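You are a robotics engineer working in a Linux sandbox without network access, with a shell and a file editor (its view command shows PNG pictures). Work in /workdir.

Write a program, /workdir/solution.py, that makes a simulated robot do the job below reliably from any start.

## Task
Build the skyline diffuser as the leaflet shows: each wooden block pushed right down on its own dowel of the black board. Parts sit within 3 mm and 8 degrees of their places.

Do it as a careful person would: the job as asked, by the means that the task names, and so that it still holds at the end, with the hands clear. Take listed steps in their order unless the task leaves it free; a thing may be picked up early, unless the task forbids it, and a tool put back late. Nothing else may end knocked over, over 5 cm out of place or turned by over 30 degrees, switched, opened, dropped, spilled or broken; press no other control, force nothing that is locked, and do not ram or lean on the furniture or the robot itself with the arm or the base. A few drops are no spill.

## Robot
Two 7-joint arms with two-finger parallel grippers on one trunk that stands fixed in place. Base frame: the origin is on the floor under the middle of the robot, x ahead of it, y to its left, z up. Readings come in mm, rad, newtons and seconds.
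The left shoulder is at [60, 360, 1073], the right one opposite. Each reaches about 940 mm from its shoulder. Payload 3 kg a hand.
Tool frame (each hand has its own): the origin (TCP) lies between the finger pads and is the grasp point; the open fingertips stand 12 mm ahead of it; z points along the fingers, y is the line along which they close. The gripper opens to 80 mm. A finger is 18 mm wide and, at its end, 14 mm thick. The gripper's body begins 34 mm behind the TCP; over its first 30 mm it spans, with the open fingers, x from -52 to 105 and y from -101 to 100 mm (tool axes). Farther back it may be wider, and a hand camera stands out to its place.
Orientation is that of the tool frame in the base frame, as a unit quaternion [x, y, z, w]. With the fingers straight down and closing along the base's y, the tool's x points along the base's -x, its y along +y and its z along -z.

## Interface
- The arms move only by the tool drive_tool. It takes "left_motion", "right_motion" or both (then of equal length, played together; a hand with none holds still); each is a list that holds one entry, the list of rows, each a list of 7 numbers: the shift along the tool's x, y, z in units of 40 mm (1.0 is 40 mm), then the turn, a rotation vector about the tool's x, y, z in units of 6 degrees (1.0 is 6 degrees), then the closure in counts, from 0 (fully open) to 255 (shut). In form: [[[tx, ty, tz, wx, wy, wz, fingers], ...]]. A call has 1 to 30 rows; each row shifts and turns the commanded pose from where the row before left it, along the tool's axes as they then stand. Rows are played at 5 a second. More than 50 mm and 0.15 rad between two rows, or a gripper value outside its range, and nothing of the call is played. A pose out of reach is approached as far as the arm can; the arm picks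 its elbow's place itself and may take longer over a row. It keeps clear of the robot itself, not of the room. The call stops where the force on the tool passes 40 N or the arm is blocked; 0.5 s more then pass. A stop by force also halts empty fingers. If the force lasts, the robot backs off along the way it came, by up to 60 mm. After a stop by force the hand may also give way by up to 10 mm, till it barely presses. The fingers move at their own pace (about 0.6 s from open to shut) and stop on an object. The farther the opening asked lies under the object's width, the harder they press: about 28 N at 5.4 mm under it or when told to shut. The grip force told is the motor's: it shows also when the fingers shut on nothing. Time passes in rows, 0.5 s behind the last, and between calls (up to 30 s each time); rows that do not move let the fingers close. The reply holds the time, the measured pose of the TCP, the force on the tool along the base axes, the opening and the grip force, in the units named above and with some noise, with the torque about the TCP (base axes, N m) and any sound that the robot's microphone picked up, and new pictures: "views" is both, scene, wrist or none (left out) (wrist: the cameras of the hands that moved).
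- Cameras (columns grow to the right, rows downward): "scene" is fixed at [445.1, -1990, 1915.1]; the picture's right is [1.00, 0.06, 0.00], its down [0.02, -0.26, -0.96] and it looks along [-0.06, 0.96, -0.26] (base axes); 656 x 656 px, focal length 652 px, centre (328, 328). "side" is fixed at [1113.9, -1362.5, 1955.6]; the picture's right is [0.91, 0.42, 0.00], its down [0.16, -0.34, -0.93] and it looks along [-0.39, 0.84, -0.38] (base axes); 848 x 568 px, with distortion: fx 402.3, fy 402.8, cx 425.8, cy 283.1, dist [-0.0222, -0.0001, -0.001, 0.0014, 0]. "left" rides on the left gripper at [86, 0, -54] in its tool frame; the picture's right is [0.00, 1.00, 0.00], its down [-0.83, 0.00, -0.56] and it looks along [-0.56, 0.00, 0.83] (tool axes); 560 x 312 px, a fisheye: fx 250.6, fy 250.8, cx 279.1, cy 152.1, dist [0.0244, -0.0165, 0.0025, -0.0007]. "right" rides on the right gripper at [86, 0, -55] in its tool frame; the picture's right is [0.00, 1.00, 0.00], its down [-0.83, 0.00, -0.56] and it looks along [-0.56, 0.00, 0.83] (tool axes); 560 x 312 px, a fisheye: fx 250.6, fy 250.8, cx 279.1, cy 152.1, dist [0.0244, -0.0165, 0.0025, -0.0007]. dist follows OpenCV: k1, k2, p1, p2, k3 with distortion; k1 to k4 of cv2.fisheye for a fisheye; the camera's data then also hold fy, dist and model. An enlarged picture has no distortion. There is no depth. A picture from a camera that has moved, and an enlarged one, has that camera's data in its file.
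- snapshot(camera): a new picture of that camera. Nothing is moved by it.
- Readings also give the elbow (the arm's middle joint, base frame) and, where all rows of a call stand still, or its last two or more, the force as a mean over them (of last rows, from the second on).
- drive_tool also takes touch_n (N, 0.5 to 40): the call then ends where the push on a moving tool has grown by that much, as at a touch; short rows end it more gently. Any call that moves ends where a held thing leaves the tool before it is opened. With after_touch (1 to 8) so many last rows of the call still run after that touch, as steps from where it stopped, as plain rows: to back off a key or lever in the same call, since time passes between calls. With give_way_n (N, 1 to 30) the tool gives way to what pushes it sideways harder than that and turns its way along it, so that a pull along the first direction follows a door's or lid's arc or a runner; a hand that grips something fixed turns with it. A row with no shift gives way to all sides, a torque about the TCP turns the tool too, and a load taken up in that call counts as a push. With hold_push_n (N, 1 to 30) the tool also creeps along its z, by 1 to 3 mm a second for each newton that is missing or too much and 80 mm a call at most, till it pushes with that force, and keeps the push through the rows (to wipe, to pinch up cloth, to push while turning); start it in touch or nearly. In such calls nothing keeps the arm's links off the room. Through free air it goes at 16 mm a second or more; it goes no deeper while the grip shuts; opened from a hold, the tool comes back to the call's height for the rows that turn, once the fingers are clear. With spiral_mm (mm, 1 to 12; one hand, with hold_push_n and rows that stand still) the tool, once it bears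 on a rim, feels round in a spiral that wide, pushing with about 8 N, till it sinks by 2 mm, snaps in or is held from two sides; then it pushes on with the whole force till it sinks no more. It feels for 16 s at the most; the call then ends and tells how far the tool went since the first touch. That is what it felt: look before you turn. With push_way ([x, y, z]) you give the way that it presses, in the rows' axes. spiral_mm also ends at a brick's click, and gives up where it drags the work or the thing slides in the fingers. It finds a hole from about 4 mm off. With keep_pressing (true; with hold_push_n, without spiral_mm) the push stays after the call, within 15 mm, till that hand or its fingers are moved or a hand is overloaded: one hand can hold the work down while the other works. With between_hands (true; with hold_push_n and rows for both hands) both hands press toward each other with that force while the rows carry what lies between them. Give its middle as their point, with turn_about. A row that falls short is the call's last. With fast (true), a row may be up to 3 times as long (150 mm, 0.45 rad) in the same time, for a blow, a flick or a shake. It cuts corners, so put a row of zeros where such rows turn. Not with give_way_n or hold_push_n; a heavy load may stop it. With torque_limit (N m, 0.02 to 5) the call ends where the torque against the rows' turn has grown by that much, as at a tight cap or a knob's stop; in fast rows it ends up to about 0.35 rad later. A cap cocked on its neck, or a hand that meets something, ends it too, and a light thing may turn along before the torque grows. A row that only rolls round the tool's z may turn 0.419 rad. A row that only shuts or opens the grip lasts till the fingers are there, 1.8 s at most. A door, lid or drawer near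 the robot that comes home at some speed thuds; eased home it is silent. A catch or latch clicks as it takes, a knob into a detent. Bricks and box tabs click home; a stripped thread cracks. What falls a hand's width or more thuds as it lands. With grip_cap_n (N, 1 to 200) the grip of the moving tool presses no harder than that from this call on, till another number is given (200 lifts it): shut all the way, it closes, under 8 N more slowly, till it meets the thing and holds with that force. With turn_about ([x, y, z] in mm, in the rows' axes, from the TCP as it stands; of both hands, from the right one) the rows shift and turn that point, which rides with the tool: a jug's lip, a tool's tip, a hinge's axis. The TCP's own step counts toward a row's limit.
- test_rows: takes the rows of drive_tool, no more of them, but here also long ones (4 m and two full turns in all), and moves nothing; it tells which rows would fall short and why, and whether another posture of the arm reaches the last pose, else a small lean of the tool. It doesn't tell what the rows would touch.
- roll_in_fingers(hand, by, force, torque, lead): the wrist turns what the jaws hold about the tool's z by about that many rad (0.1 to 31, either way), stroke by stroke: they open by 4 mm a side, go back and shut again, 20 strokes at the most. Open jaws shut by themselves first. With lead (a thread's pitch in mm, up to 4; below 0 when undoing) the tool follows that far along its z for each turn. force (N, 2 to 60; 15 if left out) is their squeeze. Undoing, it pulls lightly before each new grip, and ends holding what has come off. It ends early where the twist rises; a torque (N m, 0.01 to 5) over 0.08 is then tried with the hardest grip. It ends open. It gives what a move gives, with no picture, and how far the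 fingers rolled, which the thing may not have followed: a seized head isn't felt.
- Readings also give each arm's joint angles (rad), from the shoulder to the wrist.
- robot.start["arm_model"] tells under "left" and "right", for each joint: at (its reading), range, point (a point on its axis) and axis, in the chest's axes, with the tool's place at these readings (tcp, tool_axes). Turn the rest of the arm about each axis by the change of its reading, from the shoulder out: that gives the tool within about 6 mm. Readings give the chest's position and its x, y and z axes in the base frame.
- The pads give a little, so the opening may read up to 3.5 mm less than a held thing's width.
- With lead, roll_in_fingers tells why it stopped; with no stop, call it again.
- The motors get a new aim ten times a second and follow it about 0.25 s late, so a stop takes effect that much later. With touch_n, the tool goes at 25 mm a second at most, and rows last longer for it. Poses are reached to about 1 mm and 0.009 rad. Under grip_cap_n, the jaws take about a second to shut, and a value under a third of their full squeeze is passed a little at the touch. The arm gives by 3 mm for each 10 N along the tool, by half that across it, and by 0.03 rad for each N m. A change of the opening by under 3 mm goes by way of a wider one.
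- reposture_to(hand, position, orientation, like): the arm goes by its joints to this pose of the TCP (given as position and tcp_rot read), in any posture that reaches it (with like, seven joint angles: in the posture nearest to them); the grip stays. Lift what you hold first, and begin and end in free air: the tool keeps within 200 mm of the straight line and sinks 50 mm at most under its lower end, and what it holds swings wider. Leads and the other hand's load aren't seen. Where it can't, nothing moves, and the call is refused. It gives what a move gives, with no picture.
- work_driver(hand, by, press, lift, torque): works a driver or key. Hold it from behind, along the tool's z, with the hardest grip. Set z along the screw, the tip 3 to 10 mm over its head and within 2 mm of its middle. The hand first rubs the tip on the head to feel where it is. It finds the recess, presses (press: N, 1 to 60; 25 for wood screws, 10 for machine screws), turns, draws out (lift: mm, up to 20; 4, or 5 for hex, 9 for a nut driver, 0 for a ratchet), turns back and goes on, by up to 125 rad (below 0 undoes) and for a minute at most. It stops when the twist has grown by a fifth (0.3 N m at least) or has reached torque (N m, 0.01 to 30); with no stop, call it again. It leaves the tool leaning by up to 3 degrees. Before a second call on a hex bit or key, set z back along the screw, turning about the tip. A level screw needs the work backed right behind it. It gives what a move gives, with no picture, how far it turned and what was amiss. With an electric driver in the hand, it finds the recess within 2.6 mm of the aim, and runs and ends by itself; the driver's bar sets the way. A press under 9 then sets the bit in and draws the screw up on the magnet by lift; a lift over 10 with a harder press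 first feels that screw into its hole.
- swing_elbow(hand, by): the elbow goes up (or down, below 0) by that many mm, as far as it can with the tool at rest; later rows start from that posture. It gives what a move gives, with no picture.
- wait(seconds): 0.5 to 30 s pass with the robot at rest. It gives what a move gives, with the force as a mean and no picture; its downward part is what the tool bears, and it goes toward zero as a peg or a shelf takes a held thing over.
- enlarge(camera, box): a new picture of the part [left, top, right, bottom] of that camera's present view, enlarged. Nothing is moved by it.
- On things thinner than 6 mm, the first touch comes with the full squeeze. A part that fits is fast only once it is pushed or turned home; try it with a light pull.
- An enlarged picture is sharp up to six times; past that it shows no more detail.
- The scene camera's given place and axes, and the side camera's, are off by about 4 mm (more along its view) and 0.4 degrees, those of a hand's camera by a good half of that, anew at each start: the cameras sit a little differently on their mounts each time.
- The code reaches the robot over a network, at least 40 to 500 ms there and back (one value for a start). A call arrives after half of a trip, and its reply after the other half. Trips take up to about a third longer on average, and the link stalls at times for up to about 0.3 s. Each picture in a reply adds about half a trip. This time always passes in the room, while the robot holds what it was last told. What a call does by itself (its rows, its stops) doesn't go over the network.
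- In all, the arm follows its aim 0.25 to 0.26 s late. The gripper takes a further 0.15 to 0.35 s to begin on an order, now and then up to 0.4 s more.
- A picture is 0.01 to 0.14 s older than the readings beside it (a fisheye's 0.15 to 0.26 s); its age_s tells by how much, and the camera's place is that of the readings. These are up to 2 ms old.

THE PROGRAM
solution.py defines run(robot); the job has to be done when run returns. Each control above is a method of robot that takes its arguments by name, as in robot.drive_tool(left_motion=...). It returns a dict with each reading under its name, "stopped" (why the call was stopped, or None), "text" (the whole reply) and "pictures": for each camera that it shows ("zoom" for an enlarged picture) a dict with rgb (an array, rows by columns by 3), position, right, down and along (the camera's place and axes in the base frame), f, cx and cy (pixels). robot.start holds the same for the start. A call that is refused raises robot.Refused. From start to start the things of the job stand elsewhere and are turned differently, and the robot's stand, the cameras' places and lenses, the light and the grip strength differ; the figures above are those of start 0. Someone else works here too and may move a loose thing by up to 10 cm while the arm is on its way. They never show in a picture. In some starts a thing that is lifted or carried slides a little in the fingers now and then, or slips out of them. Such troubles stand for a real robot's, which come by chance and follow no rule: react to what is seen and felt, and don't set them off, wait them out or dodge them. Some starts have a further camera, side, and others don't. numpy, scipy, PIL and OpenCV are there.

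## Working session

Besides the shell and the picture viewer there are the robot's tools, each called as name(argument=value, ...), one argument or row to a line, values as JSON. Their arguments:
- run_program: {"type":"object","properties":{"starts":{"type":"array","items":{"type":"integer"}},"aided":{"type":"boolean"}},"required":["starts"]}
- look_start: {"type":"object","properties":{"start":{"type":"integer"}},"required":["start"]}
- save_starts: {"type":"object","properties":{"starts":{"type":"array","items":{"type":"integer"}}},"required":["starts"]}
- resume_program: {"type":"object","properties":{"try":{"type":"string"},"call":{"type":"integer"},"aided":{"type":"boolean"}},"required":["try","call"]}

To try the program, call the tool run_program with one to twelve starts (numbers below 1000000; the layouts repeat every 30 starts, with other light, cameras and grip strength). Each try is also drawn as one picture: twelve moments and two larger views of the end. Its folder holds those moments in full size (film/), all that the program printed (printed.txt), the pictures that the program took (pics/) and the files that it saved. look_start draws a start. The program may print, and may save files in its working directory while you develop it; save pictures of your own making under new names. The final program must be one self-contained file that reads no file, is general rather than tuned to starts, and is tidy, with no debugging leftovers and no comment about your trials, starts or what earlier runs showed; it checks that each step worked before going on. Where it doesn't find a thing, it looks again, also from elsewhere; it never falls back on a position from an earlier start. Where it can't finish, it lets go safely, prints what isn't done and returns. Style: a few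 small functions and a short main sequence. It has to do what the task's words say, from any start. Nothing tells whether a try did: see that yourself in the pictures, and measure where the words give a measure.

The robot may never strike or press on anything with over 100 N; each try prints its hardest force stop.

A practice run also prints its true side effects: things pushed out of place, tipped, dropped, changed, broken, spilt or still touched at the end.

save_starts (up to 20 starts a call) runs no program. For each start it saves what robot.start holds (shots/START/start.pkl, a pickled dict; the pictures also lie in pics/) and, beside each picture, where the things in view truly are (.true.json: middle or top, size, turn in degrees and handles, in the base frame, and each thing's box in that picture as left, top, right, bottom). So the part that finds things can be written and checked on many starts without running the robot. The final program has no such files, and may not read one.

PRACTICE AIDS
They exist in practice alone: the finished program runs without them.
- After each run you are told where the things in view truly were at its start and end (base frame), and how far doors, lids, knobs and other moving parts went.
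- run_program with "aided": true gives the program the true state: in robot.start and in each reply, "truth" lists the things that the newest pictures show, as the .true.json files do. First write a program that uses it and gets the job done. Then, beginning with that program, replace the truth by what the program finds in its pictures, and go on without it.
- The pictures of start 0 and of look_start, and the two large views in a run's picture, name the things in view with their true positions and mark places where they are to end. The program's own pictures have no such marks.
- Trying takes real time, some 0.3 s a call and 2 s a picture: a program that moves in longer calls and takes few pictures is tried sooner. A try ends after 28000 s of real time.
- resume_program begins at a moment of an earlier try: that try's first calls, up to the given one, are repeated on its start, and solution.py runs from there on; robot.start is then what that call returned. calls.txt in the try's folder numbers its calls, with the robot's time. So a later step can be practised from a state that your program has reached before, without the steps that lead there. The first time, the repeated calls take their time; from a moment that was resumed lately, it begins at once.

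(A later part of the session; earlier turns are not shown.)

```bash
cd /workdir; cat src/a_base.py src/b_vision.py
```

```text
"""Build the skyline diffuser: every block goes down on its dowel, shortest blocks first.

The board is drawn near, the hand cameras are calibrated on it, and each block is then found,
gripped, measured in the fingers and lowered on its dowel by touch. Units are mm, degrees and N.
Poses are 4 x 4 matrices in the base frame unless a name says otherwise.
"""
import itertools
from dataclasses import dataclass
from functools import cached_property

import cv2
import numpy as np
from numpy.linalg import inv, norm
from scipy.linalg import block_diag
from scipy.optimize import linear_sum_assignment
from scipy.spatial.transform import Rotation

# The kit: the leaflet's steps with each block's height, and its plan "from above".
HEIGHT = {"cream": 30, "orange": 55, "brown": 80, "teal": 105}
PLAN = [["teal", "brown", "orange", "cream"],
        ["cream", "orange", "brown", "teal"],
        ["brown", "cream", "teal", "orange"],
        ["plate", "teal", "cream", "brown"]]
CELLS = {(row, col): kind for row, line in enumerate(PLAN) for col, kind in enumerate(line) if kind in HEIGHT}
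PLATE = (3, 0)
WIDTH, PITCH = 40, 41.5
BOARD_HALF, RAIL_INSIDE = 100, 83.4
FLOOR, RAIL_TOP, DOWEL_TIP = 25, 33, 41  # heights over the board's foot

# The table: its height, the strip that is worked on, and where both arms reach the whole board.
TABLE = 740
WORK_X, WORK_Y = (545, 945), (-650, 700)
BOARD_X = 660

SIDES = {"left": 1, "right": -1}


class Mishap(Exception):
    """A step did not work out; the table has to be looked at again."""


# ---------------------------------------------------------------- geometry

def frame(position=(0, 0, 0), turn=(0, 0, 0)):
    """A pose from a position and a rotation vector."""
    pose = np.eye(4)
    pose[:3, :3] = Rotation.from_rotvec(np.array(turn, float), degrees=True).as_matrix()
    pose[:3, 3] = position
    return pose


def level(position, yaw):
    return frame(position, (0, 0, yaw))


def pointing_down(position, yaw=0, lean=0):
    """A tool pose: at yaw 0 the camera is on the robot's side, and lean swings the fingers ahead."""
    return level(position, yaw) @ frame(turn=(0, 180 - lean, 0))


def shifted(pose, by):
    return frame(by) @ pose


def at_height(pose, z):
    return shifted(pose, (0, 0, z - pose[2, 3]))


def apply(pose, points):
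    return np.asarray(points, float) @ pose[:3, :3].T + pose[:3, 3]


def heading(vector):
    return np.degrees(np.arctan2(vector[1], vector[0]))


def wrap(angle, period=360):
    return (angle + period / 2) % period - period / 2


def turn_between(first, second):
    """The rotation vector from one pose to another, in the first one's axes."""
    return Rotation.from_matrix(first[:3, :3].T @ second[:3, :3]).as_rotvec(degrees=True)


def cell_centre(cell):
    """Where a cell's dowel stands, in the board's frame."""
    return np.array([(1.5 - cell[0]) * PITCH, (1.5 - cell[1]) * PITCH, FLOOR])


CORNERS = np.array(list(itertools.product((-1, 1), repeat=3)))
QUARTER_TURNS = [level((0, 0, 0), yaw) for yaw in (0, 90, 180, 270)]


@dataclass(eq=False)
class Box:
    pose: np.ndarray  # of its middle
    half: np.ndarray

    @classmethod
    def between(cls, pose, low, high):
        return cls(pose @ frame(np.add(low, high) / 2), np.abs(np.subtract(high, low)) / 2)

    def corners(self, margin=0):
        return apply(self.pose, CORNERS * (self.half + margin))

    def column(self):
        """An upright box of great height around this one."""
        return Box.between(np.eye(4), self.corners().min(0) - (0, 0, 2000), self.corners().max(0) + (0, 0, 2000))


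def hidden(points, eye, boxes, margin):
    """Which of the points lie behind one of the boxes, or in it, as seen from eye."""
    poses, half = np.array([box.pose for box in boxes]), np.array([box.half for box in boxes])[:, None] + margin
    start = (eye - poses[:, None, :3, 3]) @ poses[:, :3, :3]
    rays = (points - eye) @ poses[:, :3, :3] + 1e-9
    near, far = (-half - start) / rays, (half - start) / rays
    enters, leaves = np.minimum(near, far).max(2), np.maximum(near, far).min(2)
    return ((enters < leaves) & (enters < 1) & (leaves > 0)).any(0)


def gaps(firsts, seconds):
    """For every pair of boxes, their widest separation along a face normal or a pair of edges."""
    a, b = np.array([box.pose for box in firsts])[:, None], np.array([box.pose for box in seconds])[None]
    a, b = np.broadcast_arrays(a, b)
    axes_a, axes_b = a[..., :3, :3].swapaxes(-1, -2), b[..., :3, :3].swapaxes(-1, -2)
    crossed = np.cross(axes_a[:, :, :, None], axes_b[:, :, None]).reshape(*a.shape[:2], 9, 3)
    length = norm(crossed, axis=-1, keepdims=True)
    crossed = np.where(length > 1e-3, crossed / np.maximum(length, 1e-3), axes_a[:, :, :1])
    axes = np.concatenate([axes_a, axes_b, crossed], axis=2)
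    spread = (np.abs(axes @ a[..., :3, :3]) * np.array([box.half for box in firsts])[:, None, None]).sum(-1)
    spread += (np.abs(axes @ b[..., :3, :3]) * np.array([box.half for box in seconds])[None, :, None]).sum(-1)
    return (np.abs(axes @ (b - a)[..., :3, 3:])[..., 0] - spread).max(-1)


@dataclass(eq=False)
class Block:
    kind: str
    pose: np.ndarray  # of its middle, with z pointing away from the hole
    sure: bool = True  # if not, it needs a close look

    @property
    def half(self):
        return np.array([WIDTH, WIDTH, HEIGHT[self.kind]]) / 2

    @property
    def box(self):
        return Box(self.pose, self.half)

    @property
    def top(self):
        return self.box.corners()[:, 2].max()

    @property
    def bottom(self):
        return self.box.corners()[:, 2].min()

    @property
    def stands(self):
        """Whether it is on end, either way up."""
        return abs(self.pose[2, 2]) > 0.98

    @property
    def rests_flat(self):
        """Whether one of its faces lies on the table or on a mat."""
        return np.abs(self.pose[2, :3]).max() > 0.98 and self.bottom < TABLE + 12

    @property
    def shape(self):
        """Its six faces, less a little for the eased edges; corners run clockwise as seen from outside."""
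        square = np.array([(1, -1, -1), (1, -1, 1), (1, 1, 1), (1, 1, -1)])
        return [np.roll(side, axis, axis=1) * (self.half - 0.3) for axis in range(3) for side in (square, -square[::-1])]


def seated_block(board, cell):
    return Block(CELLS[cell], board @ frame(cell_centre(cell) + (0, 0, HEIGHT[CELLS[cell]] / 2)))


def board_box(board, top=RAIL_TOP):
    return Box.between(board, (-BOARD_HALF, -BOARD_HALF, 0), (BOARD_HALF, BOARD_HALF, top))


def wood_boxes(board):
    """What is not black on the board: its rails, its dowels and its plate."""
    rail = ((RAIL_INSIDE, -BOARD_HALF, 0), (BOARD_HALF, BOARD_HALF, RAIL_TOP))
    dowels = [Box.between(board @ frame(cell_centre(cell)), (-4, -4, 0), (4, 4, DOWEL_TIP - FLOOR)) for cell in CELLS]
    plate = Box.between(board @ frame(cell_centre(PLATE)), (-18, -18, 0), (18, 18, 2))
    return [Box.between(board @ turn, *rail) for turn in QUARTER_TURNS] + dowels + [plate]


def finger_boxes(tool, opening):
    """Each finger as three steps, since it thickens toward the hand."""
    steps = ((12, -4, 14), (-4, -16, 19), (-16, -34, 24.5))
    return [Box.between(tool, (-9.5, side * opening / 2, low), (9.5, side * (opening / 2 + thick), high))
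            for side in (-1, 1) for low, high, thick in steps]


def hand_boxes(tool, opening):
    """The fingers, the gripper's body, what stands out from it on both sides, and the wrist."""
    parts = (((-21, -102, -34), (21, 102, -64)), ((-32, -104, -64), (32, 104, -105)),
             ((-55, -32, -34), (-21, 32, -90)), ((68, -17, -48), (105, 17, -92)), ((-58, -58, -100), (58, 58, -230)))
    return finger_boxes(tool, opening) + [Box.between(tool, low, high) for low, high in parts]


# ---------------------------------------------------------------- pictures

def camera_pose(picture):
    pose = frame(picture["position"])
    pose[:3, :3] = np.column_stack([picture["right"], picture["down"], picture["along"]])
    return pose


class Camera:
    """A hand camera: its nominal place on the tool, its calibration and its colour cast."""

    def __init__(self, place):
        self.place = place
        self.correction = np.eye(4)
        self.grey = None


class View:
    """An undistorted picture of a hand camera."""

    def __init__(self, picture, camera, opening):
        self.camera, self.f = camera, picture["f"]
        self.centre = np.array([picture["cx"], picture["cy"]]) - 0.5
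        self.given = camera_pose(picture)
        self.tool = self.given @ inv(camera.place)
        self.rgb = cv2.GaussianBlur(picture["rgb"].astype(np.float32), (0, 0), 0.7)
        self.size = self.rgb.shape[:2]
        self.hand = finger_boxes(self.tool, opening) + [Box.between(self.tool, (-21, -102, -34), (21, 102, -64))]
        if camera.grey is None:
            self.learn_grey()

    @property
    def pose(self):
        return self.given @ self.camera.correction

    @property
    def eye(self):
        return self.pose[:3, 3]

    def project(self, points):
        local = apply(inv(self.pose), points)
        return self.f * local[..., :2] / np.maximum(local[..., 2:], 1) + self.centre

    def inside(self, pixels, margin=0):
        return ((pixels >= margin) & (pixels <= np.array(self.size[::-1]) - 1 - margin)).all(-1)

    def read(self, image, points):
        """The image's values at these points of the room; zero outside the picture."""
        pixels = self.project(points)
        inside = self.inside(pixels)
        cols, rows = np.moveaxis(np.rint(pixels * inside[..., None]).astype(int), -1, 0)
        return image[rows, cols] * inside.reshape(inside.shape + (1,) * (image.ndim - 2))

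    def visible(self, points, boxes, margin=1.5):
        return self.inside(self.project(points), 4) & ~hidden(points, self.eye, self.hand + list(boxes), margin)

    def cover(self, boxes, margin=0):
        """The pixels that these boxes take up."""
        mask = np.zeros(self.size, np.uint8)
        for box in boxes:
            outline = cv2.convexHull(self.project(box.corners(margin)).astype(np.float32))
            cv2.fillConvexPoly(mask, np.rint(outline).astype(np.int32), 1)
        return mask > 0

    def learn_grey(self):
        """Take the table, the least coloured of what is light on it, as the measure of the light's colour."""
        points = np.array([(x, self.eye[1] + y, TABLE) for x in range(580, 920, 10) for y in range(-300, 301, 10)])
        colours = self.read(self.rgb, points[self.visible(points, [])]) + 1
        colours = colours[colours.sum(1) > 0.7 * np.percentile(colours.sum(1), 75)]
        warmth = colours[:, 0] / colours[:, 2]
        self.camera.grey = np.median(colours[warmth < np.percentile(warmth, 60)], axis=0)

    @cached_property
    def tones(self):
        """Redness, yellowness and lightness, each as a logarithm and relative to the table."""
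        red, green, blue = np.moveaxis((cv2.GaussianBlur(self.rgb, (0, 0), 0.8) + 1) / self.camera.grey, -1, 0)
        return np.log(red / green), np.log(green / blue), np.log((red + green + blue) / 3)

    @cached_property
    def paint(self):
        """Which pixels have the colour of each kind of block; bare wood counts as cream."""
        red, yellow, light = self.tones
        teal = red < -0.15
        orange = red + 0.15 * light > 0.42
        cream = ~teal & ~orange & (yellow > 0.14) & (yellow > 1.5 * red) & (red < 0.3) & (light > -1.6)
        brown = ~orange & ~cream & (red > 0.17)
        return {"cream": cream, "orange": orange, "brown": brown, "teal": teal}

    @cached_property
    def plain(self):
        """The pixels that show neither a block's colour nor the hand."""
        return ~np.any(list(self.paint.values()), axis=0) & ~self.cover(self.hand, 2)


# ---------------------------------------------------------------- fitting outlines to edges

def outline(view, shape, pose, hiders):
    """Visible points on the outlines of the shape's convex solids and flat faces, and their normals in the picture."""
    points, normals = [np.empty((0, 3))], [np.empty((0, 2))]
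    for solid in shape:
        pixels = view.project(apply(pose, solid))
        if len(solid) == 4 and cv2.contourArea(pixels.astype(np.float32), True) < 1.5 * np.ptp(pixels, axis=0).max():
            continue  # a face that is turned away, or seen edge on
        first = cv2.convexHull(pixels.astype(np.float32), returnPoints=False)[:, 0]
        second = np.roll(first, -1)
        runs = pixels[second] - pixels[first]
        lengths = norm(runs, axis=1) + 1e-9
        ends = np.cumsum(lengths)
        along = np.linspace(0, ends[-1], int(np.clip(ends[-1] / 3, 8, 200)), endpoint=False) + 1e-6
        edge = np.minimum(np.searchsorted(ends, along), len(ends) - 1)
        rest = ((ends[edge] - along) / lengths[edge])[:, None]
        points.append(solid[first[edge]] * rest + solid[second[edge]] * (1 - rest))
        normals.append(runs[edge][:, ::-1] * (1, -1) / lengths[edge, None])
    points, normals = np.vstack(points), np.vstack(normals)
    seen = view.visible(apply(pose, points), hiders)
    return points[seen], normals[seen]


def contrast(view, pixels, normals, offsets):
    """The strength of the colour step across each normal, at offsets half a pixel apart."""
    offsets = np.r_[offsets[0] - 1, offsets[0] - 0.5, offsets, offsets[-1] + 0.5, offsets[-1] + 1]
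    line = pixels[:, None] + normals[:, None] * offsets[:, None]
    tangents = (normals[:, ::-1] * (1, -1))[:, None]
    colours = np.mean([cv2.remap(view.rgb, (line + side * tangents).astype(np.float32), None, cv2.INTER_LINEAR,
                                 borderMode=cv2.BORDER_REPLICATE) for side in (-1.5, 0, 1.5)], axis=0)
    return norm(colours[:, 4:] - colours[:, :-4], axis=2)


def find_edges(view, pixels, normals, reach):
    """How far along its normal each point's edge lies, and a weight that is zero where there is none."""
    offsets = np.arange(-np.ceil(reach) - 0.5, np.ceil(reach) + 0.6, 0.5)
    steps = contrast(view, pixels, normals, offsets)
    peaks = (steps[:, 1:-1] >= steps[:, :-2]) & (steps[:, 1:-1] > steps[:, 2:])
    best = np.argmax(peaks * np.sqrt(steps[:, 1:-1]) * np.exp(-0.5 * (offsets[1:-1] / reach) ** 2), axis=1)
    rows = np.arange(len(best))
    before, peak, after = steps[rows, best], steps[rows, best + 1], steps[rows, best + 2]
    between = np.clip(0.25 * (before - after) / np.minimum(before - 2 * peak + after, -1e-6), -0.25, 0.25)
    return offsets[best + 1] + between, peaks[rows, best] * np.clip((peak - 3) / 10, 0, 1)


def fit(views, shape, pose, slack, hiders=(), reaches=(4, 3, 2, 1.5, 1, 1), axes=np.eye(4), camera_slack=None):
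    """Move a shape until its outlines lie on the pictures' edges.

    slack is the doubt about the pose's shift and turn, in the given axes; reaches are how far, in mm,
    edges are sought in each round. With camera_slack the camera is calibrated along with the pose.
    Returns the pose and the share of the outline that lies on an edge.
    """
    to_axes = block_diag(*[axes[:3, :3].T @ pose[:3, :3]] * 2, np.eye(6))
    prior = to_axes.T @ np.diag(np.maximum(np.r_[slack, camera_slack or [0] * 6], 1e-3) ** -2) @ to_axes
    moved, share = np.zeros(12), 0
    for reach in reaches:
        rows, misses, weights, hits = [], [], [], []
        for view in views:
            points, normals = outline(view, shape, pose, hiders)
            if len(points) == 0:
                continue
            to_camera = inv(view.pose) @ pose
            local = apply(to_camera, points)
            scale = view.f / np.median(local[:, 2])
            miss, weight = find_edges(view, view.project(apply(pose, points)), normals, max(reach * scale, 1.5))
            slope = view.f / local[:, 2:] * np.c_[normals, -(normals * local[:, :2]).sum(1) / local[:, 2]]
            own = slope @ to_camera[:3, :3]
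            rows.append(np.c_[own, np.radians(np.cross(points, own)), -slope, -np.radians(np.cross(local, slope))])
            misses.append(miss)
            weights.append(np.c_[weight, np.full(len(miss), max(reach * scale / 2, 0.6))])
            hits.append((weight > 0) & (np.abs(miss) < max(0.8 * scale, 1)))
        if not rows:
            return pose, 0
        rows, misses, (weight, spread) = np.vstack(rows), np.concatenate(misses), np.vstack(weights).T
        step = np.zeros(12)
        for _ in range(4):
            trust = 0.2 * weight / (1 + ((misses - rows @ step) / spread) ** 2) ** 2
            step = np.linalg.solve(rows.T @ (rows * trust[:, None]) + prior, rows.T @ (misses * trust) - prior @ moved)
        moved += step
        pose = pose @ frame(step[:3], step[3:6])
        if camera_slack:
            views[0].camera.correction = views[0].camera.correction @ frame(step[6:9], step[9:])
        share = np.concatenate(hits).mean()
    return pose, share


# ---------------------------------------------------------------- the board

def board_shape(bare_cells):
    """The top of each rail, and the tip of each dowel that is still bare."""
    profile = ((RAIL_INSIDE, -1.8), (RAIL_INSIDE + 1.8, 0), (BOARD_HALF - 1.8, 0), (BOARD_HALF, -1.8))
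    rail = [(x, y, RAIL_TOP - 0.3 + z) for x, z in profile for y in (-90, 90)]
    ring = np.array([(np.cos(a), np.sin(a), 0) for a in np.linspace(0, 2 * np.pi, 16, endpoint=False)])
    dowel = np.vstack([ring * 3.8 + (0, 0, DOWEL_TIP - FLOOR - 1.1), ring * 2.7 + (0, 0, DOWEL_TIP - FLOOR)])
    return [apply(turn, rail) for turn in QUARTER_TURNS] + [dowel + cell_centre(cell) for cell in bare_cells]


def fit_board(views, board, seated, hiders, reaches=(4, 3, 3, 2, 1.5, 1, 1), camera_slack=None):
    """Refine the board's place, from a few starts since its edges lie close together; seated cells have their block."""
    joints = [Box.between(board @ turn, (80, 80, 0), (104, 104, RAIL_TOP)) for turn in QUARTER_TURNS]
    hiders = joints + [seated_block(board, cell).box for cell in seated] + hiders
    camera, correction, found = views[0].camera, views[0].camera.correction, []
    for offset in ((0, 0, 0), (3, 0, 0), (-3, 0, 0), (0, 3, 0), (0, -3, 0)):
        camera.correction = correction
        pose, share = fit(views, board_shape(CELLS.keys() - seated), shifted(board, offset), (10, 10, 0, 0, 0, 5),
                          hiders, reaches, camera_slack=camera_slack)
        found.append((pose, share, camera.correction))
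        if share > 0.96:
            break
    pose, share, camera.correction = max(found, key=lambda result: result[1])
    return pose, share


def spot_board(views, seated, about_yaw):
    """Roughly where the board is, turned by under 45 degrees from about_yaw, by its rails and its blocks' tops."""
    floor = np.stack(np.meshgrid(np.arange(450, 1050, 2.0), np.arange(-400, 450, 2.0), TABLE, indexing="ij"), -1)[:, :, 0]
    across = np.stack(np.meshgrid(*[np.arange(-160, 161, 2.0)] * 2, indexing="ij"), -1)

    def from_above(kind, height):
        return np.mean([view.read(view.paint[kind], floor + (0, 0, height)) for view in views], axis=0, dtype=np.float32)

    def matches(image, pattern):
        return cv2.filter2D(image, -1, pattern, borderType=cv2.BORDER_CONSTANT)

    wood = from_above("cream", RAIL_TOP)
    tops = {kind: from_above(kind, FLOOR + HEIGHT[kind]) for kind in {CELLS[cell] for cell in seated}}
    best = (-np.inf, None)
    for yaw in about_yaw + np.arange(-45, 45, 2):
        local = across @ level((0, 0, 0), yaw)[:2, :2]
        out = np.abs(local).max(-1)
        rails, beside = (out > 85) & (out < 99), (out > 70) & (out < 82) | (out > 102) & (out < 114)
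        match = matches(wood, rails / rails.sum() - beside / beside.sum())
        for kind, image in tops.items():
            squares = [np.abs(local - cell_centre(cell)[:2]).max(-1) < 20 for cell in seated if CELLS[cell] == kind]
            match += matches(image, np.any(squares, axis=0) / rails.sum() * 2)
        if match.max() > best[0]:
            best = (match.max(), level(floor[np.unravel_index(match.argmax(), match.shape)], yaw))
    return best[1]


def plate_shine(views, board):
    """How much brighter and yellower than the black floor the plate's cell looks."""
    points = apply(board, [cell_centre(PLATE) + (x, y, 0) for x in (-12, 12) for y in (-12, 0, 12)])
    return np.mean([np.median(view.read(view.tones[1] + view.tones[2] + 1, points)) for view in views])


# ---------------------------------------------------------------- the blocks

def standing(kind, step):
    """Poses of a block that stands on the ground, one for each step of yaw."""
    return [level((0, 0, HEIGHT[kind] / 2), yaw) for yaw in range(0, 90, step)]


def lying(step, full_turn=360):
    return [level((0, 0, WIDTH / 2), yaw) @ frame(turn=(0, 90, 0)) for yaw in range(0, full_turn, step)]


def agreement(views, block, hiders):
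    """The shares of the block's visible faces that have its colour and that have no block's colour."""
    grid = np.array([p for p in itertools.product((-1, -0.7, 0, 0.7, 1), repeat=3) if np.sum(np.abs(p) == 1) == 1])
    points, normals = apply(block.pose, grid * block.half), np.trunc(grid) @ block.pose[:3, :3].T
    own, plain = [], []
    for view in views:
        rays = view.eye - points
        seen = ((normals * rays).sum(1) > 0.25 * norm(rays, axis=1)) & view.visible(points, hiders, 0.5)
        own.extend(view.read(view.paint[block.kind], points[seen]))
        plain.extend(view.read(view.plain, points[seen]))
    return (np.mean(own), np.mean(plain)) if len(own) >= 4 else (0, 0)


class Search:
    """Guesses at one more block of a kind, from its colour where no known box explains that."""
    LATTICE = np.array([p for p in itertools.product((-1, 0, 1), repeat=3) if np.sum(np.abs(p)) >= 2])

    def __init__(self, views, kind, known):
        self.views, self.kind = views, kind
        self.maps = [(view.paint[kind] & ~view.cover(known + view.hand, 1.5)).astype(np.int8) - view.plain
                     for view in views]

    def votes(self, points):
        """For each picture: 1 where it shows that colour, -1 where it shows no block."""
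        return np.array([view.read(image, points) for view, image in zip(self.views, self.maps)])

    def middles(self, step, heights):
        """The points of a grid at which a block's middle may be."""
        grid = np.stack(np.meshgrid(np.arange(*WORK_X, step), np.arange(*WORK_Y, step), heights), -1).reshape(-1, 3)
        votes = self.votes(grid)
        return grid[((votes > 0).sum(0) >= 2) & ((votes < 0).sum(0) <= len(self.views) // 4)]

    def scores(self, places, turns):
        half = Block(self.kind, np.eye(4)).half
        within, around = (self.votes(places[:, None] + self.LATTICE * (half + more) @ turns.swapaxes(-1, -2))
                          for more in (-2, 6))
        return (within - (around > 0)).mean(2).sum(0)

    def resting(self):
        """The likeliest few poses in which the block stands or lies on the table."""
        guesses, chosen = [], []
        for rests in (standing(self.kind, 10), lying(10, 180)):
            places = self.middles(4, TABLE + 3 + rests[0][2, 3])
            for rest in rests:
                scores = self.scores(places, rest[:3, :3])
                guesses += [(scores[i], shifted(rest, places[i] - rest[:3, 3])) for i in np.argsort(-scores)[:20]]
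        for score, pose in sorted(guesses, key=lambda guess: -guess[0]):
            alike = [norm((pose - other)[:3, 3]) < 12 and norm(turn_between(pose, other)) < 15 for other in chosen]
            if score > 0.3 and len(chosen) < 4 and not any(alike):
                chosen.append(pose)
        return chosen

    def tumbled(self, solids):
        """The likeliest few poses at any height and tilt outside the solids, by narrowing down random ones."""
        random, chosen = np.random.default_rng(0), []
        middles = self.middles(6, np.arange(TABLE + 15, TABLE + 170, 6))
        middles = middles[~hidden(middles, middles + 1e-3, solids, 10)]
        for attempt in range(9):
            if len(middles) == 0:
                break
            places, turns = random.choice(middles, 4000), Rotation.random(4000, random_state=random)
            for spread in (8, 6, 4, 3, 2, 1.5, 1):
                best = np.argsort(-self.scores(places, turns.as_matrix()))[:50].repeat(30)
                places = places[best] + random.normal(0, spread, (len(best), 3))
                turns = turns[best] * Rotation.from_rotvec(random.normal(0, 2 * spread, (len(best), 3)), degrees=True)
            best = self.scores(places, turns.as_matrix()).argmax()
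            chosen.append(frame(places[best], turns[best].as_rotvec(degrees=True)))
            if attempt % 3 == 2:
                middles = middles[norm(middles - places[best], axis=1) > 40]
        return chosen


def best_block(views, kind, guesses, slack, solids):
    """The guess that fits the pictures best once refined, and rests on something; None if none does."""
    found = []
    for pose in guesses:
        block = Block(kind, pose, sure=False)
        block.pose, share = fit(views, block.shape, pose, slack, solids)
        own, plain = agreement(views, block, solids)
        gap = gaps([block.box], solids).min()
        supported = gap > -5 and block.bottom > TABLE - 6 and (gap < 20 or block.bottom < TABLE + 12)
        if supported and share > 0.45 and own > 0.5 and plain < 0.25:
            found.append((share + 0.5 * (own - plain) + 0.05 * block.stands, block))
    return max(found, key=lambda pair: pair[0])[1] if found else None


def held_pose(view, load):
    """The pose in the tool's frame of a held block, which may have slid or swung, and how well that fits."""
    found = []
    for x, z, swing in itertools.product((0, -5, 5, -10, 10), (0, 6, -5, 12), (0, -8, 8, -16, 16)):
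        start = view.tool @ frame(turn=(0, swing, 0)) @ shifted(load.pose, (x, 0, z))
        found.append(fit([view], load.shape, start, (5, 0.7, 5, 1, 6, 1), (), (3, 2, 1.5, 1, 0.7), view.tool))
        if found[-1][1] > 0.93:
            break
    pose, share = max(found, key=lambda pair: pair[1])
    return inv(view.tool) @ pose, share


def shows_hole(view, block, end, hiders):
    """Whether the block's end toward +z (end is 1) or -z (-1) has a dark spot in its middle; None if not in view."""
    disc = np.array([(r * np.cos(a), r * np.sin(a), 0) for r in (0.5, 1) for a in np.arange(8) * np.pi / 4])
    middle = np.array([0, 0, end * block.half[2]])
    eye = apply(inv(block.pose), view.eye) - middle
    if end * eye[2] < 0.35 * norm(eye) or not view.visible(apply(block.pose, middle + 8 * disc), hiders).all():
        return None
    middles = middle + np.array([(x, y, 0) for x in range(-3, 4) for y in range(-3, 4)])[:, None]
    spot, around = (view.read(view.tones[2], apply(block.pose, middles + disc * r)) for r in (2.5, 11))
    return (np.percentile(around, 25, axis=1) - spot.mean(1)).max() > 0.3
```

```bash
cd /workdir; cat src/c_arm.py src/d_table.py
```

```text
# ---------------------------------------------------------------- the arms

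class Arm:
    """One arm with its gripper and camera.

    aim is the pose that it was last told to take, and load the block that it holds, in the tool's frame.
    """

    def __init__(self, robot, side):
        self.robot, self.side = robot, side
        self.read(robot.start)
        self.aim, self.first_joints = self.pose, self.joints
        self.fingers = 0
        self.load = None
        self.shoulder = np.add(robot.start["chest position"], robot.start["arm_model"][side]["point"][1])
        self.camera = Camera(inv(self.pose) @ camera_pose(robot.start["pictures"][side]))

    def read(self, reply):
        self.pose = frame(reply[f"{self.side}_position"])
        self.pose[:3, :3] = Rotation.from_quat(reply[f"{self.side}_tcp_rot"]).as_matrix()
        self.opening, self.joints = reply[f"{self.side}_grip_width"], list(reply[f"{self.side}_joint angles"])

    def twist(self, tool):
        """How far the hand is turned from the arm's own direction, in the sense of its last joint."""
        turned = heading(tool[:3, 1]) - 90 - heading(tool[:3, 3] - self.shoulder)
        return wrap(SIDES[self.side] * turned + 45) - 45

    def spare_reach(self, tool):
        """How much farther the wrist could be from the shoulder with the tool in this pose."""
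        along = tool[:3, 2]
        out = tool[:3, 3] - 207 * along - self.shoulder
        return 719 - np.hypot(out @ along, norm(np.cross(out, along)) - 88)

    def within_reach(self, tool):
        """This pose, drawn toward the shoulder as far as needed."""
        while self.spare_reach(tool) < 20:
            tool = shifted(tool, 0.01 * (self.shoulder - tool[:3, 3]))
        return tool

    def boxes(self, tool):
        """What the hand and its load take up at this pose."""
        return hand_boxes(tool, self.opening) + ([Box(tool @ self.load.pose, self.load.half)] if self.load else [])

    def between(self, start, end, step):
        """Poses along a straight move, on which the hand turns the way that its last joint allows."""
        swing = wrap(heading(end[:3, 3] - self.shoulder) - heading(start[:3, 3] - self.shoulder))
        yaw = SIDES[self.side] * (self.twist(end) - self.twist(start)) + swing
        tilt = turn_between(start, level((0, 0, 0), -yaw) @ end)
        shift = end[:3, 3] - start[:3, 3]
        count = int(np.ceil(max(norm(shift) / step, (abs(yaw) + norm(tilt)) / 7.5, 1)))
        upright = frame(-start[:3, 3]) @ start
        return [level(start[:3, 3] + part * shift, part * yaw) @ upright @ frame(turn=part * tilt)
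                for part in np.arange(1, count + 1) / count]

    def rows(self, poses):
        return [[*np.round((inv(last) @ pose)[:3, 3] / 40, 6).tolist(),
                 *np.round(turn_between(last, pose) / 6, 5).tolist(), self.fingers]
                for last, pose in zip([self.aim] + poses, poses)]

    def route(self, goals, step):
        """Poses that lead from goal to goal, with a short halt at each."""
        legs = [(start, end) for start, end in zip([self.aim, *goals], goals) if norm(end - start) > 1e-6]
        return [pose for start, end in legs for pose in self.between(start, end, step) + [end]] or [goals[-1]]

    def play(self, poses, **options):
        """Drive through these poses; returns why the call was stopped, if it was."""
        reply = self.robot.drive_tool(**{f"{self.side}_motion": [self.rows(poses)]}, **options)
        self.read(reply)
        self.aim = poses[-1]
        if self.load and not 30 < self.opening < 48:
            self.load, self.aim = None, self.pose
            raise Mishap("a block slipped out of the fingers")
        return reply["stopped"]

    def trust_reading(self):
        """Bring aim within the arm's usual error of where the tool really is."""
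        off = self.aim[:3, 3] - self.pose[:3, 3]
        turned = np.clip(turn_between(self.pose, self.aim), -0.45, 0.45)
        self.aim = shifted(self.pose, np.clip(off, -0.9, 0.9)) @ frame(turn=turned)

    def go(self, *goals, step=35, **options):
        """Move straight from goal to goal; returns why the move was stopped, if it was."""
        poses = self.route(goals, step)
        for first in range(0, len(poses), 30):
            stopped = self.play(poses[first:first + 30], **options)
            if stopped:
                self.aim = self.pose
                return stopped
        self.trust_reading()
        return None

    def move(self, *goals, step=35):
        """A move through free air, which has to arrive."""
        stopped = self.go(*goals, step=step)
        if not stopped and norm((self.pose - goals[-1])[:3, 3]) > 5:
            stopped = self.go(goals[-1], step=step)
        if stopped or norm((self.pose - goals[-1])[:3, 3]) > 8:
            raise Mishap(f"the {self.side} arm did not arrive: {stopped or 'out of reach'}")

    def feel_down(self, goal, beyond=0, force=6, step=6):
        """Go down slowly to the goal, or beyond it, till something is touched; returns the height left over."""
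        self.go(shifted(goal, (0, 0, -beyond)), step=step, touch_n=force)
        return self.pose[2, 3] - goal[2, 3]

    def rise(self, z):
        return at_height(self.aim, max(z, self.aim[2, 3]))

    def can_follow(self, *goals):
        legs = [self.between(start, end, 100) for start, end in zip([self.aim, *goals], goals)]
        poses = [pose for leg in legs for pose in leg[::-(len(leg) // 6 + 1)][::-1]]
        return "fall short" not in self.robot.test_rows(**{f"{self.side}_motion": [self.rows(poses)]})["text"]

    @property
    def wound_up(self):
        """Whether the first and the third joint have turned far against each other."""
        return abs(self.joints[2]) > 1.5

    def unwind(self):
        self.read(self.robot.reposture_to(hand=self.side, position=self.aim[:3, 3].tolist(), like=self.first_joints,
                                          orientation=Rotation.from_matrix(self.aim[:3, :3]).as_quat().tolist()))
        self.trust_reading()

    def push_down(self, force, rows=5, **options):
        down = (self.aim[:3, :3].T @ (0, 0, -1)).round(4).tolist()
        self.play([self.aim] * rows, hold_push_n=force, push_way=down, **options)
        self.aim = self.pose

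    def open(self, opening):
        fingers = round(255 * (1 - opening / 80))
        if fingers != self.fingers:
            self.load, self.fingers = None, fingers
            self.play([self.aim] * 2)

    def shut(self, **options):
        self.fingers = 255
        self.play([self.aim] * 3, **options)

    def look(self, half_width=190):
        """A sharp picture of the middle of the camera's field."""
        box = [280 - half_width, max(156 - half_width, 0), 280 + half_width, min(156 + half_width, 312)]
        return View(self.robot.enlarge(camera=self.side, box=box)["pictures"]["zoom"], self.camera, self.opening)


# ---------------------------------------------------------------- choosing grips

APPROACH_OPENING, RELEASE_OPENING = 50, 45
LEAST_GAP = 1.5
FURNITURE = [Box.between(np.eye(4), (300, -900, 600), (1300, 900, TABLE)),
             Box.between(np.eye(4), (WORK_X[1] + 5, -900, TABLE), (1300, 900, TABLE + 70)),
             Box.between(np.eye(4), (WORK_X[1] + 45, -900, TABLE), (1300, 900, TABLE + 280))]


def grips(kind):
    """Ways to hold a block, each as its cost and the tool's pose in the block's frame."""
    half = HEIGHT[kind] / 2
    ways = [(0.3 * abs(lean) + 1.5 * (8 - depth) + 2 * back, pointing_down((-back, 0, half - depth), 0, lean))
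            for lean in (-10, 0, 10, 20, 30) for depth in (8, 5, 2) for back in (0, 4)]
    ways += [(40 + 0.1 * abs(z) + 0.3 * abs(x), pointing_down((x, 0, z), 0, sign * lean))
             for sign in (-1, 1) for lean in (35, 45, 55, 70, 90, 110, 125, 135, 145, 170)
             for x in (0, -10 * sign) for z in (half - 6, 0.4 * half, 0, -0.4 * half, 6 - half)]
    block = [Block(kind, np.eye(4)).box]
    return [(cost, grip) for cost, grip in ways if gaps(hand_boxes(grip, WIDTH + 10), block).min() > 3]


GRIPS = {kind: grips(kind) for kind in HEIGHT}


def tool_cost(arm, tool, opening, obstacles):
    """How awkward a tool pose is for this arm; infinite if it is out of reach or would hit something."""
    reach = min(arm.spare_reach(tool), arm.spare_reach(at_height(tool, TABLE + 240)) + 5)
    twist = arm.twist(tool)
    if tool[2, 2] > -0.49 or reach < 8 or not -170 < twist < 105:
        return np.inf
    gap = gaps(hand_boxes(tool, opening), obstacles).min()
    if gap < LEAST_GAP:
        return np.inf
    return 4 * max(7 - gap, 0) + 0.5 * max(35 - reach, 0) + 0.08 * abs(twist) + 30 * max(tool[2, 2] + 0.8, 0)


def holds(arms, block, obstacles, opening=APPROACH_OPENING):
    """For each arm and grip with which this block can be held where it is: the cost and the tool's pose."""
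    near = FURNITURE + [box for box in obstacles if norm((box.pose - block.pose)[:2, 3]) < 230 + norm(box.half[:2])]
    found = {}
    for index, (cost, grip) in enumerate(GRIPS[block.kind]):
        tools = [block.pose @ turn @ grip for turn in QUARTER_TURNS]
        tools = [tool for tool in tools if tool[2, 2] < -0.49]
        for arm, tool in itertools.product(arms, tools):
            total = cost / 2 + tool_cost(arm, tool, opening, near)
            if total < found.get((arm, index), (np.inf,))[0]:
                found[arm, index] = (total, tool)
    return found


@dataclass
class Trip:
    """A block's way in one grip to its goal: a cell of the board, or else a place on the table."""
    cost: float
    arm: Arm
    block: Block
    grip: np.ndarray  # the tool's pose in the block's frame
    goal: np.ndarray
    cell: tuple

    @property
    def pick(self):
        return self.block.pose @ self.grip

    @property
    def put(self):
        return self.goal @ self.grip


def trips(block, picks, puts, cell=None):
    """The trips that the holds at both ends allow, cheapest first."""
    found = []
    for key in filter(puts.__contains__, picks):
        (pick_cost, pick), (put_cost, put) = picks[key], puts[key]
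        grip = inv(block.pose) @ pick
        found.append(Trip(pick_cost + put_cost, key[0], block, grip, put @ inv(grip), cell))
    return sorted(found, key=lambda trip: trip.cost)

# ---------------------------------------------------------------- what is on the table

ANY_TILT = (6, 6, 6, 10, 10, 10)
UPSIDE_DOWN = frame(turn=(180, 0, 0))


class Table:
    """What is known about the board and the blocks; views are the pictures of the last survey."""

    def __init__(self):
        self.board = None
        self.seated = set()
        self.loose = []
        self.views = []

    def blocks(self, but=None):
        return [seated_block(self.board, cell) for cell in self.seated] + [b for b in self.loose if b is not but]

    def boxes(self, but=None, board_top=DOWEL_TIP):
        return [board_box(self.board, board_top)] + [block.box for block in self.blocks(but)]

    def open_cells(self, kind):
        return [cell for cell in CELLS if CELLS[cell] == kind and cell not in self.seated]

    def missing(self, kind):
        return len(self.open_cells(kind)) - sum(block.kind == kind for block in self.loose)

    def skyline(self):
        """The height of the tallest thing."""
        return max([TABLE + DOWEL_TIP] + [block.top for block in self.blocks()])

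    def find_board(self):
        """Find the board where it was last seen, or else anywhere; at first its plate tells which way round."""
        if self.board is None:
            rough = spot_board(self.views, (), 0)
            guesses = [max((rough @ turn for turn in QUARTER_TURNS), key=lambda pose: plate_shine(self.views, pose))]
        else:
            guesses = [self.board, spot_board(self.views, self.seated, heading(self.board[:3, 0]))]
        board, share = max((fit_board(self.views, guess, self.seated, []) for guess in guesses), key=lambda pair: pair[1])
        if share < 0.35:
            raise Mishap("the board was not found")
        self.board = board

    def add_blocks(self, guess, slack):
        """Add missing blocks for as long as one of the poses that guess gives for their kind fits."""
        for kind in reversed(HEIGHT):
            while self.missing(kind) > 0:
                block = best_block(self.views, kind, guess(kind), slack, self.boxes(board_top=FLOOR))
                if block is None:
                    break
                self.loose.append(block)

    def find_resting_blocks(self):
        """Keep the blocks that are still where they were, and seek the others on the table."""
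        before, self.loose = self.loose, []
        board, known = self.boxes(board_top=FLOOR), [block for block in before if block.sure]
        for block in known:
            solids = board + [other.box for other in known if other is not block]
            again = best_block(self.views, block.kind, [block.pose], (2, 2, 1, 0.5, 0.5, 2), solids)
            if again and norm((again.pose - block.pose)[:3, 3]) < 5:
                self.loose.append(block)
        self.add_blocks(lambda kind: Search(self.views, kind, self.boxes()).resting(), (6, 6, 6, 2, 2, 10))
        for block in self.loose:
            if not block.sure:
                block.pose, _ = fit(self.views, block.shape, block.pose, (3, 3, 3, 2, 2, 4), self.boxes(block, FLOOR))

    def search(self, views, kind):
        """A search that passes over only what has the same colour."""
        return Search(views, kind, wood_boxes(self.board) + [b.box for b in self.blocks() if b.kind == kind])

    def find_other_blocks(self):
        """Look for missing blocks on their own dowels, and wherever they may have tumbled."""
        for cell, kind in CELLS.items():
            if cell not in self.seated and self.missing(kind) > 0 and self.is_seated(self.views, cell):
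                self.seated.add(cell)
        self.add_blocks(lambda kind: self.search(self.views, kind).tumbled(self.boxes(board_top=FLOOR)), ANY_TILT)

    def examine(self, views, block):
        """Settle from close pictures whether the block is there, how it rests and at which end its hole is."""
        self.loose.remove(block)
        solids, search = self.boxes(board_top=FLOOR), self.search(views, block.kind)
        block = best_block(views, block.kind, [block.pose, *search.resting(), *search.tumbled(solids)], ANY_TILT, solids)
        if block:
            upper, lower = ([shows_hole(view, block, end, solids) for view in views] for end in (1, -1))
            if upper.count(True) - upper.count(False) > lower.count(True) - lower.count(False):
                block.pose = block.pose @ UPSIDE_DOWN
            self.loose.append(block)

    def is_seated(self, views, cell):
        """Whether the pictures show this cell's block right down on its dowel."""
        block = seated_block(self.board, cell)
        hiders = wood_boxes(self.board)[:4] + [b.box for b in self.blocks() if norm(b.pose - block.pose) > 1]
        fits = [fit(views, block.shape, shifted(block.pose, (0, 0, up)), (0.7, 0.7, 4, 1, 1, 2), hiders, (3, 2, 1.5, 1))
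                for up in (0, 8, 16)]
        pose, share = max(fits, key=lambda pair: pair[1])
        return share > 0.5 and norm((pose - block.pose)[:3, 3]) < 3 and agreement(views, block, hiders)[0] > 0.5

    def confirm(self, view, target):
        """Refine the blocks around the target in a close picture; tells whether that shows the target."""
        shown = False
        for block in self.loose:
            if norm((block.pose - target.pose)[:2, 3]) < 130:
                hiders = self.boxes(block, FLOOR)
                slack = (3, 3, 0.5, 0, 0, 4) if block.rests_flat else (3, 3, 1, 3, 3, 4)
                pose, share = fit([view], block.shape, block.pose, slack, hiders)
                if share > 0.65:
                    block.pose = pose
                own, plain = agreement([view], block, hiders)
                if plain > 0.45 and share < 0.65:
                    block.sure = False
                    raise Mishap(f"a {block.kind} block is not where it was")
                shown |= block is target and share > 0.55 and share + own - plain > 1.1
        return shown

    def is_bare(self, place):
        """Whether the pictures show only the table top around this place."""
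        points = np.array([(place[0] + x, place[1] + y, TABLE) for x in range(-40, 41, 8) for y in range(-40, 41, 8)])
        shown, bare = np.zeros(len(points), bool), np.zeros(len(points), bool)
        for view in self.views:
            seen = view.visible(points, self.boxes())
            shown |= seen
            bare |= seen & view.read(view.plain & (view.tones[2] > -0.55), points)
        return shown.mean() > 0.8 and bare[shown].mean() > 0.98

    def free_places(self, block):
        """Places on the table for this block, first those that are near, roomy and well in from the edge."""
        places = np.array([(x, y, TABLE) for x in range(WORK_X[0] + 75, WORK_X[1] - 120, 30) for y in range(*WORK_Y, 35)])
        posts = [Box(frame(place + (0, 0, 20)), np.array([0, 0, 20])) for place in places]
        room = gaps(posts, self.boxes(block)).min(1)
        way = norm(places[:, :2] - block.pose[:2, 3], axis=1)
        order = np.argsort(0.1 * way - np.minimum(room, 110) - np.minimum(places[:, 0] - WORK_X[0], 110))
        return [places[i] for i in order if room[i] > 55 and way[i] > 60 and self.is_bare(places[i])
                and self.is_bare(places[i] + (0, 50 * np.sign(places[i, 1]), 0))]


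# ---------------------------------------------------------------- deciding on the next trip

def seat_holds(arms, table, cell):
    return holds(arms, seated_block(table.board, cell), table.boxes(board_top=RAIL_TOP), RELEASE_OPENING)


def pick_holds(arms, table, block):
    return holds(arms, block, table.boxes(block, RAIL_TOP if block.rests_flat else DOWEL_TIP))


def direct_trips(arms, table, blocks, cells):
    """Trips straight to a dowel, with blocks and cells paired so that the most of them can go that way."""
    picks = [pick_holds(arms, table, block) for block in blocks]
    puts = [seat_holds(arms, table, cell) for cell in cells]
    ways = [[trips(block, pick, put, cell) for cell, put in zip(cells, puts)] for block, pick in zip(blocks, picks)]
    sideways = [[block.pose[1, 3] - apply(table.board, cell_centre(cell))[1] for cell in cells] for block in blocks]
    costs = np.array([[some[0].cost if some else 1000 for some in line] for line in ways]) + np.square(sideways) / 1e4
    pairs = sorted(zip(*linear_sum_assignment(costs)), key=lambda pair: costs[pair])
    return [trip for i, j in pairs for trip in ways[i][j][:4]]


def stopovers(arms, table, block, rests, onward=None):
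    """Trips that leave the block on a free place in one of the rests, from where an onward hold can take it."""
    picks, obstacles = pick_holds(arms, table, block), table.boxes(block)
    for place in table.free_places(block)[:30:2] if picks else []:
        goals = onward(place) if onward else None
        found = []
        for rest in rests:
            puts = holds(arms, Block(block.kind, shifted(rest, place)), obstacles)
            if goals is None or not goals.isdisjoint(puts):
                found += trips(block, picks, puts)[:2]
        yield from sorted(found, key=lambda trip: trip.cost)[:4]


def aside(arms, table, block):
    """Trips that get a block out of the way; it is stood on its hole if one grip can do that."""
    def standing_holds(place):
        return set(holds(arms, Block(block.kind, shifted(upright[0], place)), table.boxes(block)))

    upright = standing(block.kind, 30)
    yield from stopovers(arms, table, block, upright)
    if block.pose[2, 2] < 0.9:
        yield from stopovers(arms, table, block, lying(45), standing_holds)


def blockers(arms, table, block):
    """The loose blocks near this one, first those in the way of its least hindered grip."""
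    near = [other for other in table.loose if other is not block and norm((other.pose - block.pose)[:2, 3]) < 140]
    near.sort(key=lambda other: norm((other.pose - block.pose)[:2, 3]))
    fixed = [board_box(table.board)] + [seated_block(table.board, cell).box for cell in table.seated]
    options = [(np.inf, [])]
    for cost, tool in holds(arms, block, fixed).values() if near else []:
        gap = gaps(hand_boxes(tool, APPROACH_OPENING), [other.box for other in near]).min(0)
        options.append((100 * (gap < LEAST_GAP).sum() + cost, [b for b, g in zip(near, gap) if g < LEAST_GAP]))
    worst = min(options, key=lambda option: option[0])[1]
    return worst, [other for other in near if other not in worst]


def possible_trips(arms, table, kind):
    """Trips that bring this step forward: tumbled blocks first, then to a dowel, then by way of the table."""
    for block in sorted(table.loose, key=lambda block: -block.pose[2, 3]):
        if not block.rests_flat:
            yield from aside(arms, table, block)
    blocks, cells = [block for block in table.loose if block.kind == kind], table.open_cells(kind)
    if not blocks:
        raise Mishap(f"a {kind} block was not found")
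    yield from direct_trips(arms, table, blocks, cells)
    seats = {key for cell in cells for key in seat_holds(arms, table, cell)}
    for block in blocks:
        if block.pose[2, 2] > 0.9:
            yield from stopovers(arms, table, block, standing(kind, 30), lambda place: seats)
        else:
            yield from aside(arms, table, block)
    for groups in zip(*[blockers(arms, table, block) for block in blocks]):
        for other in itertools.chain(*groups):
            yield from aside(arms, table, other)
```

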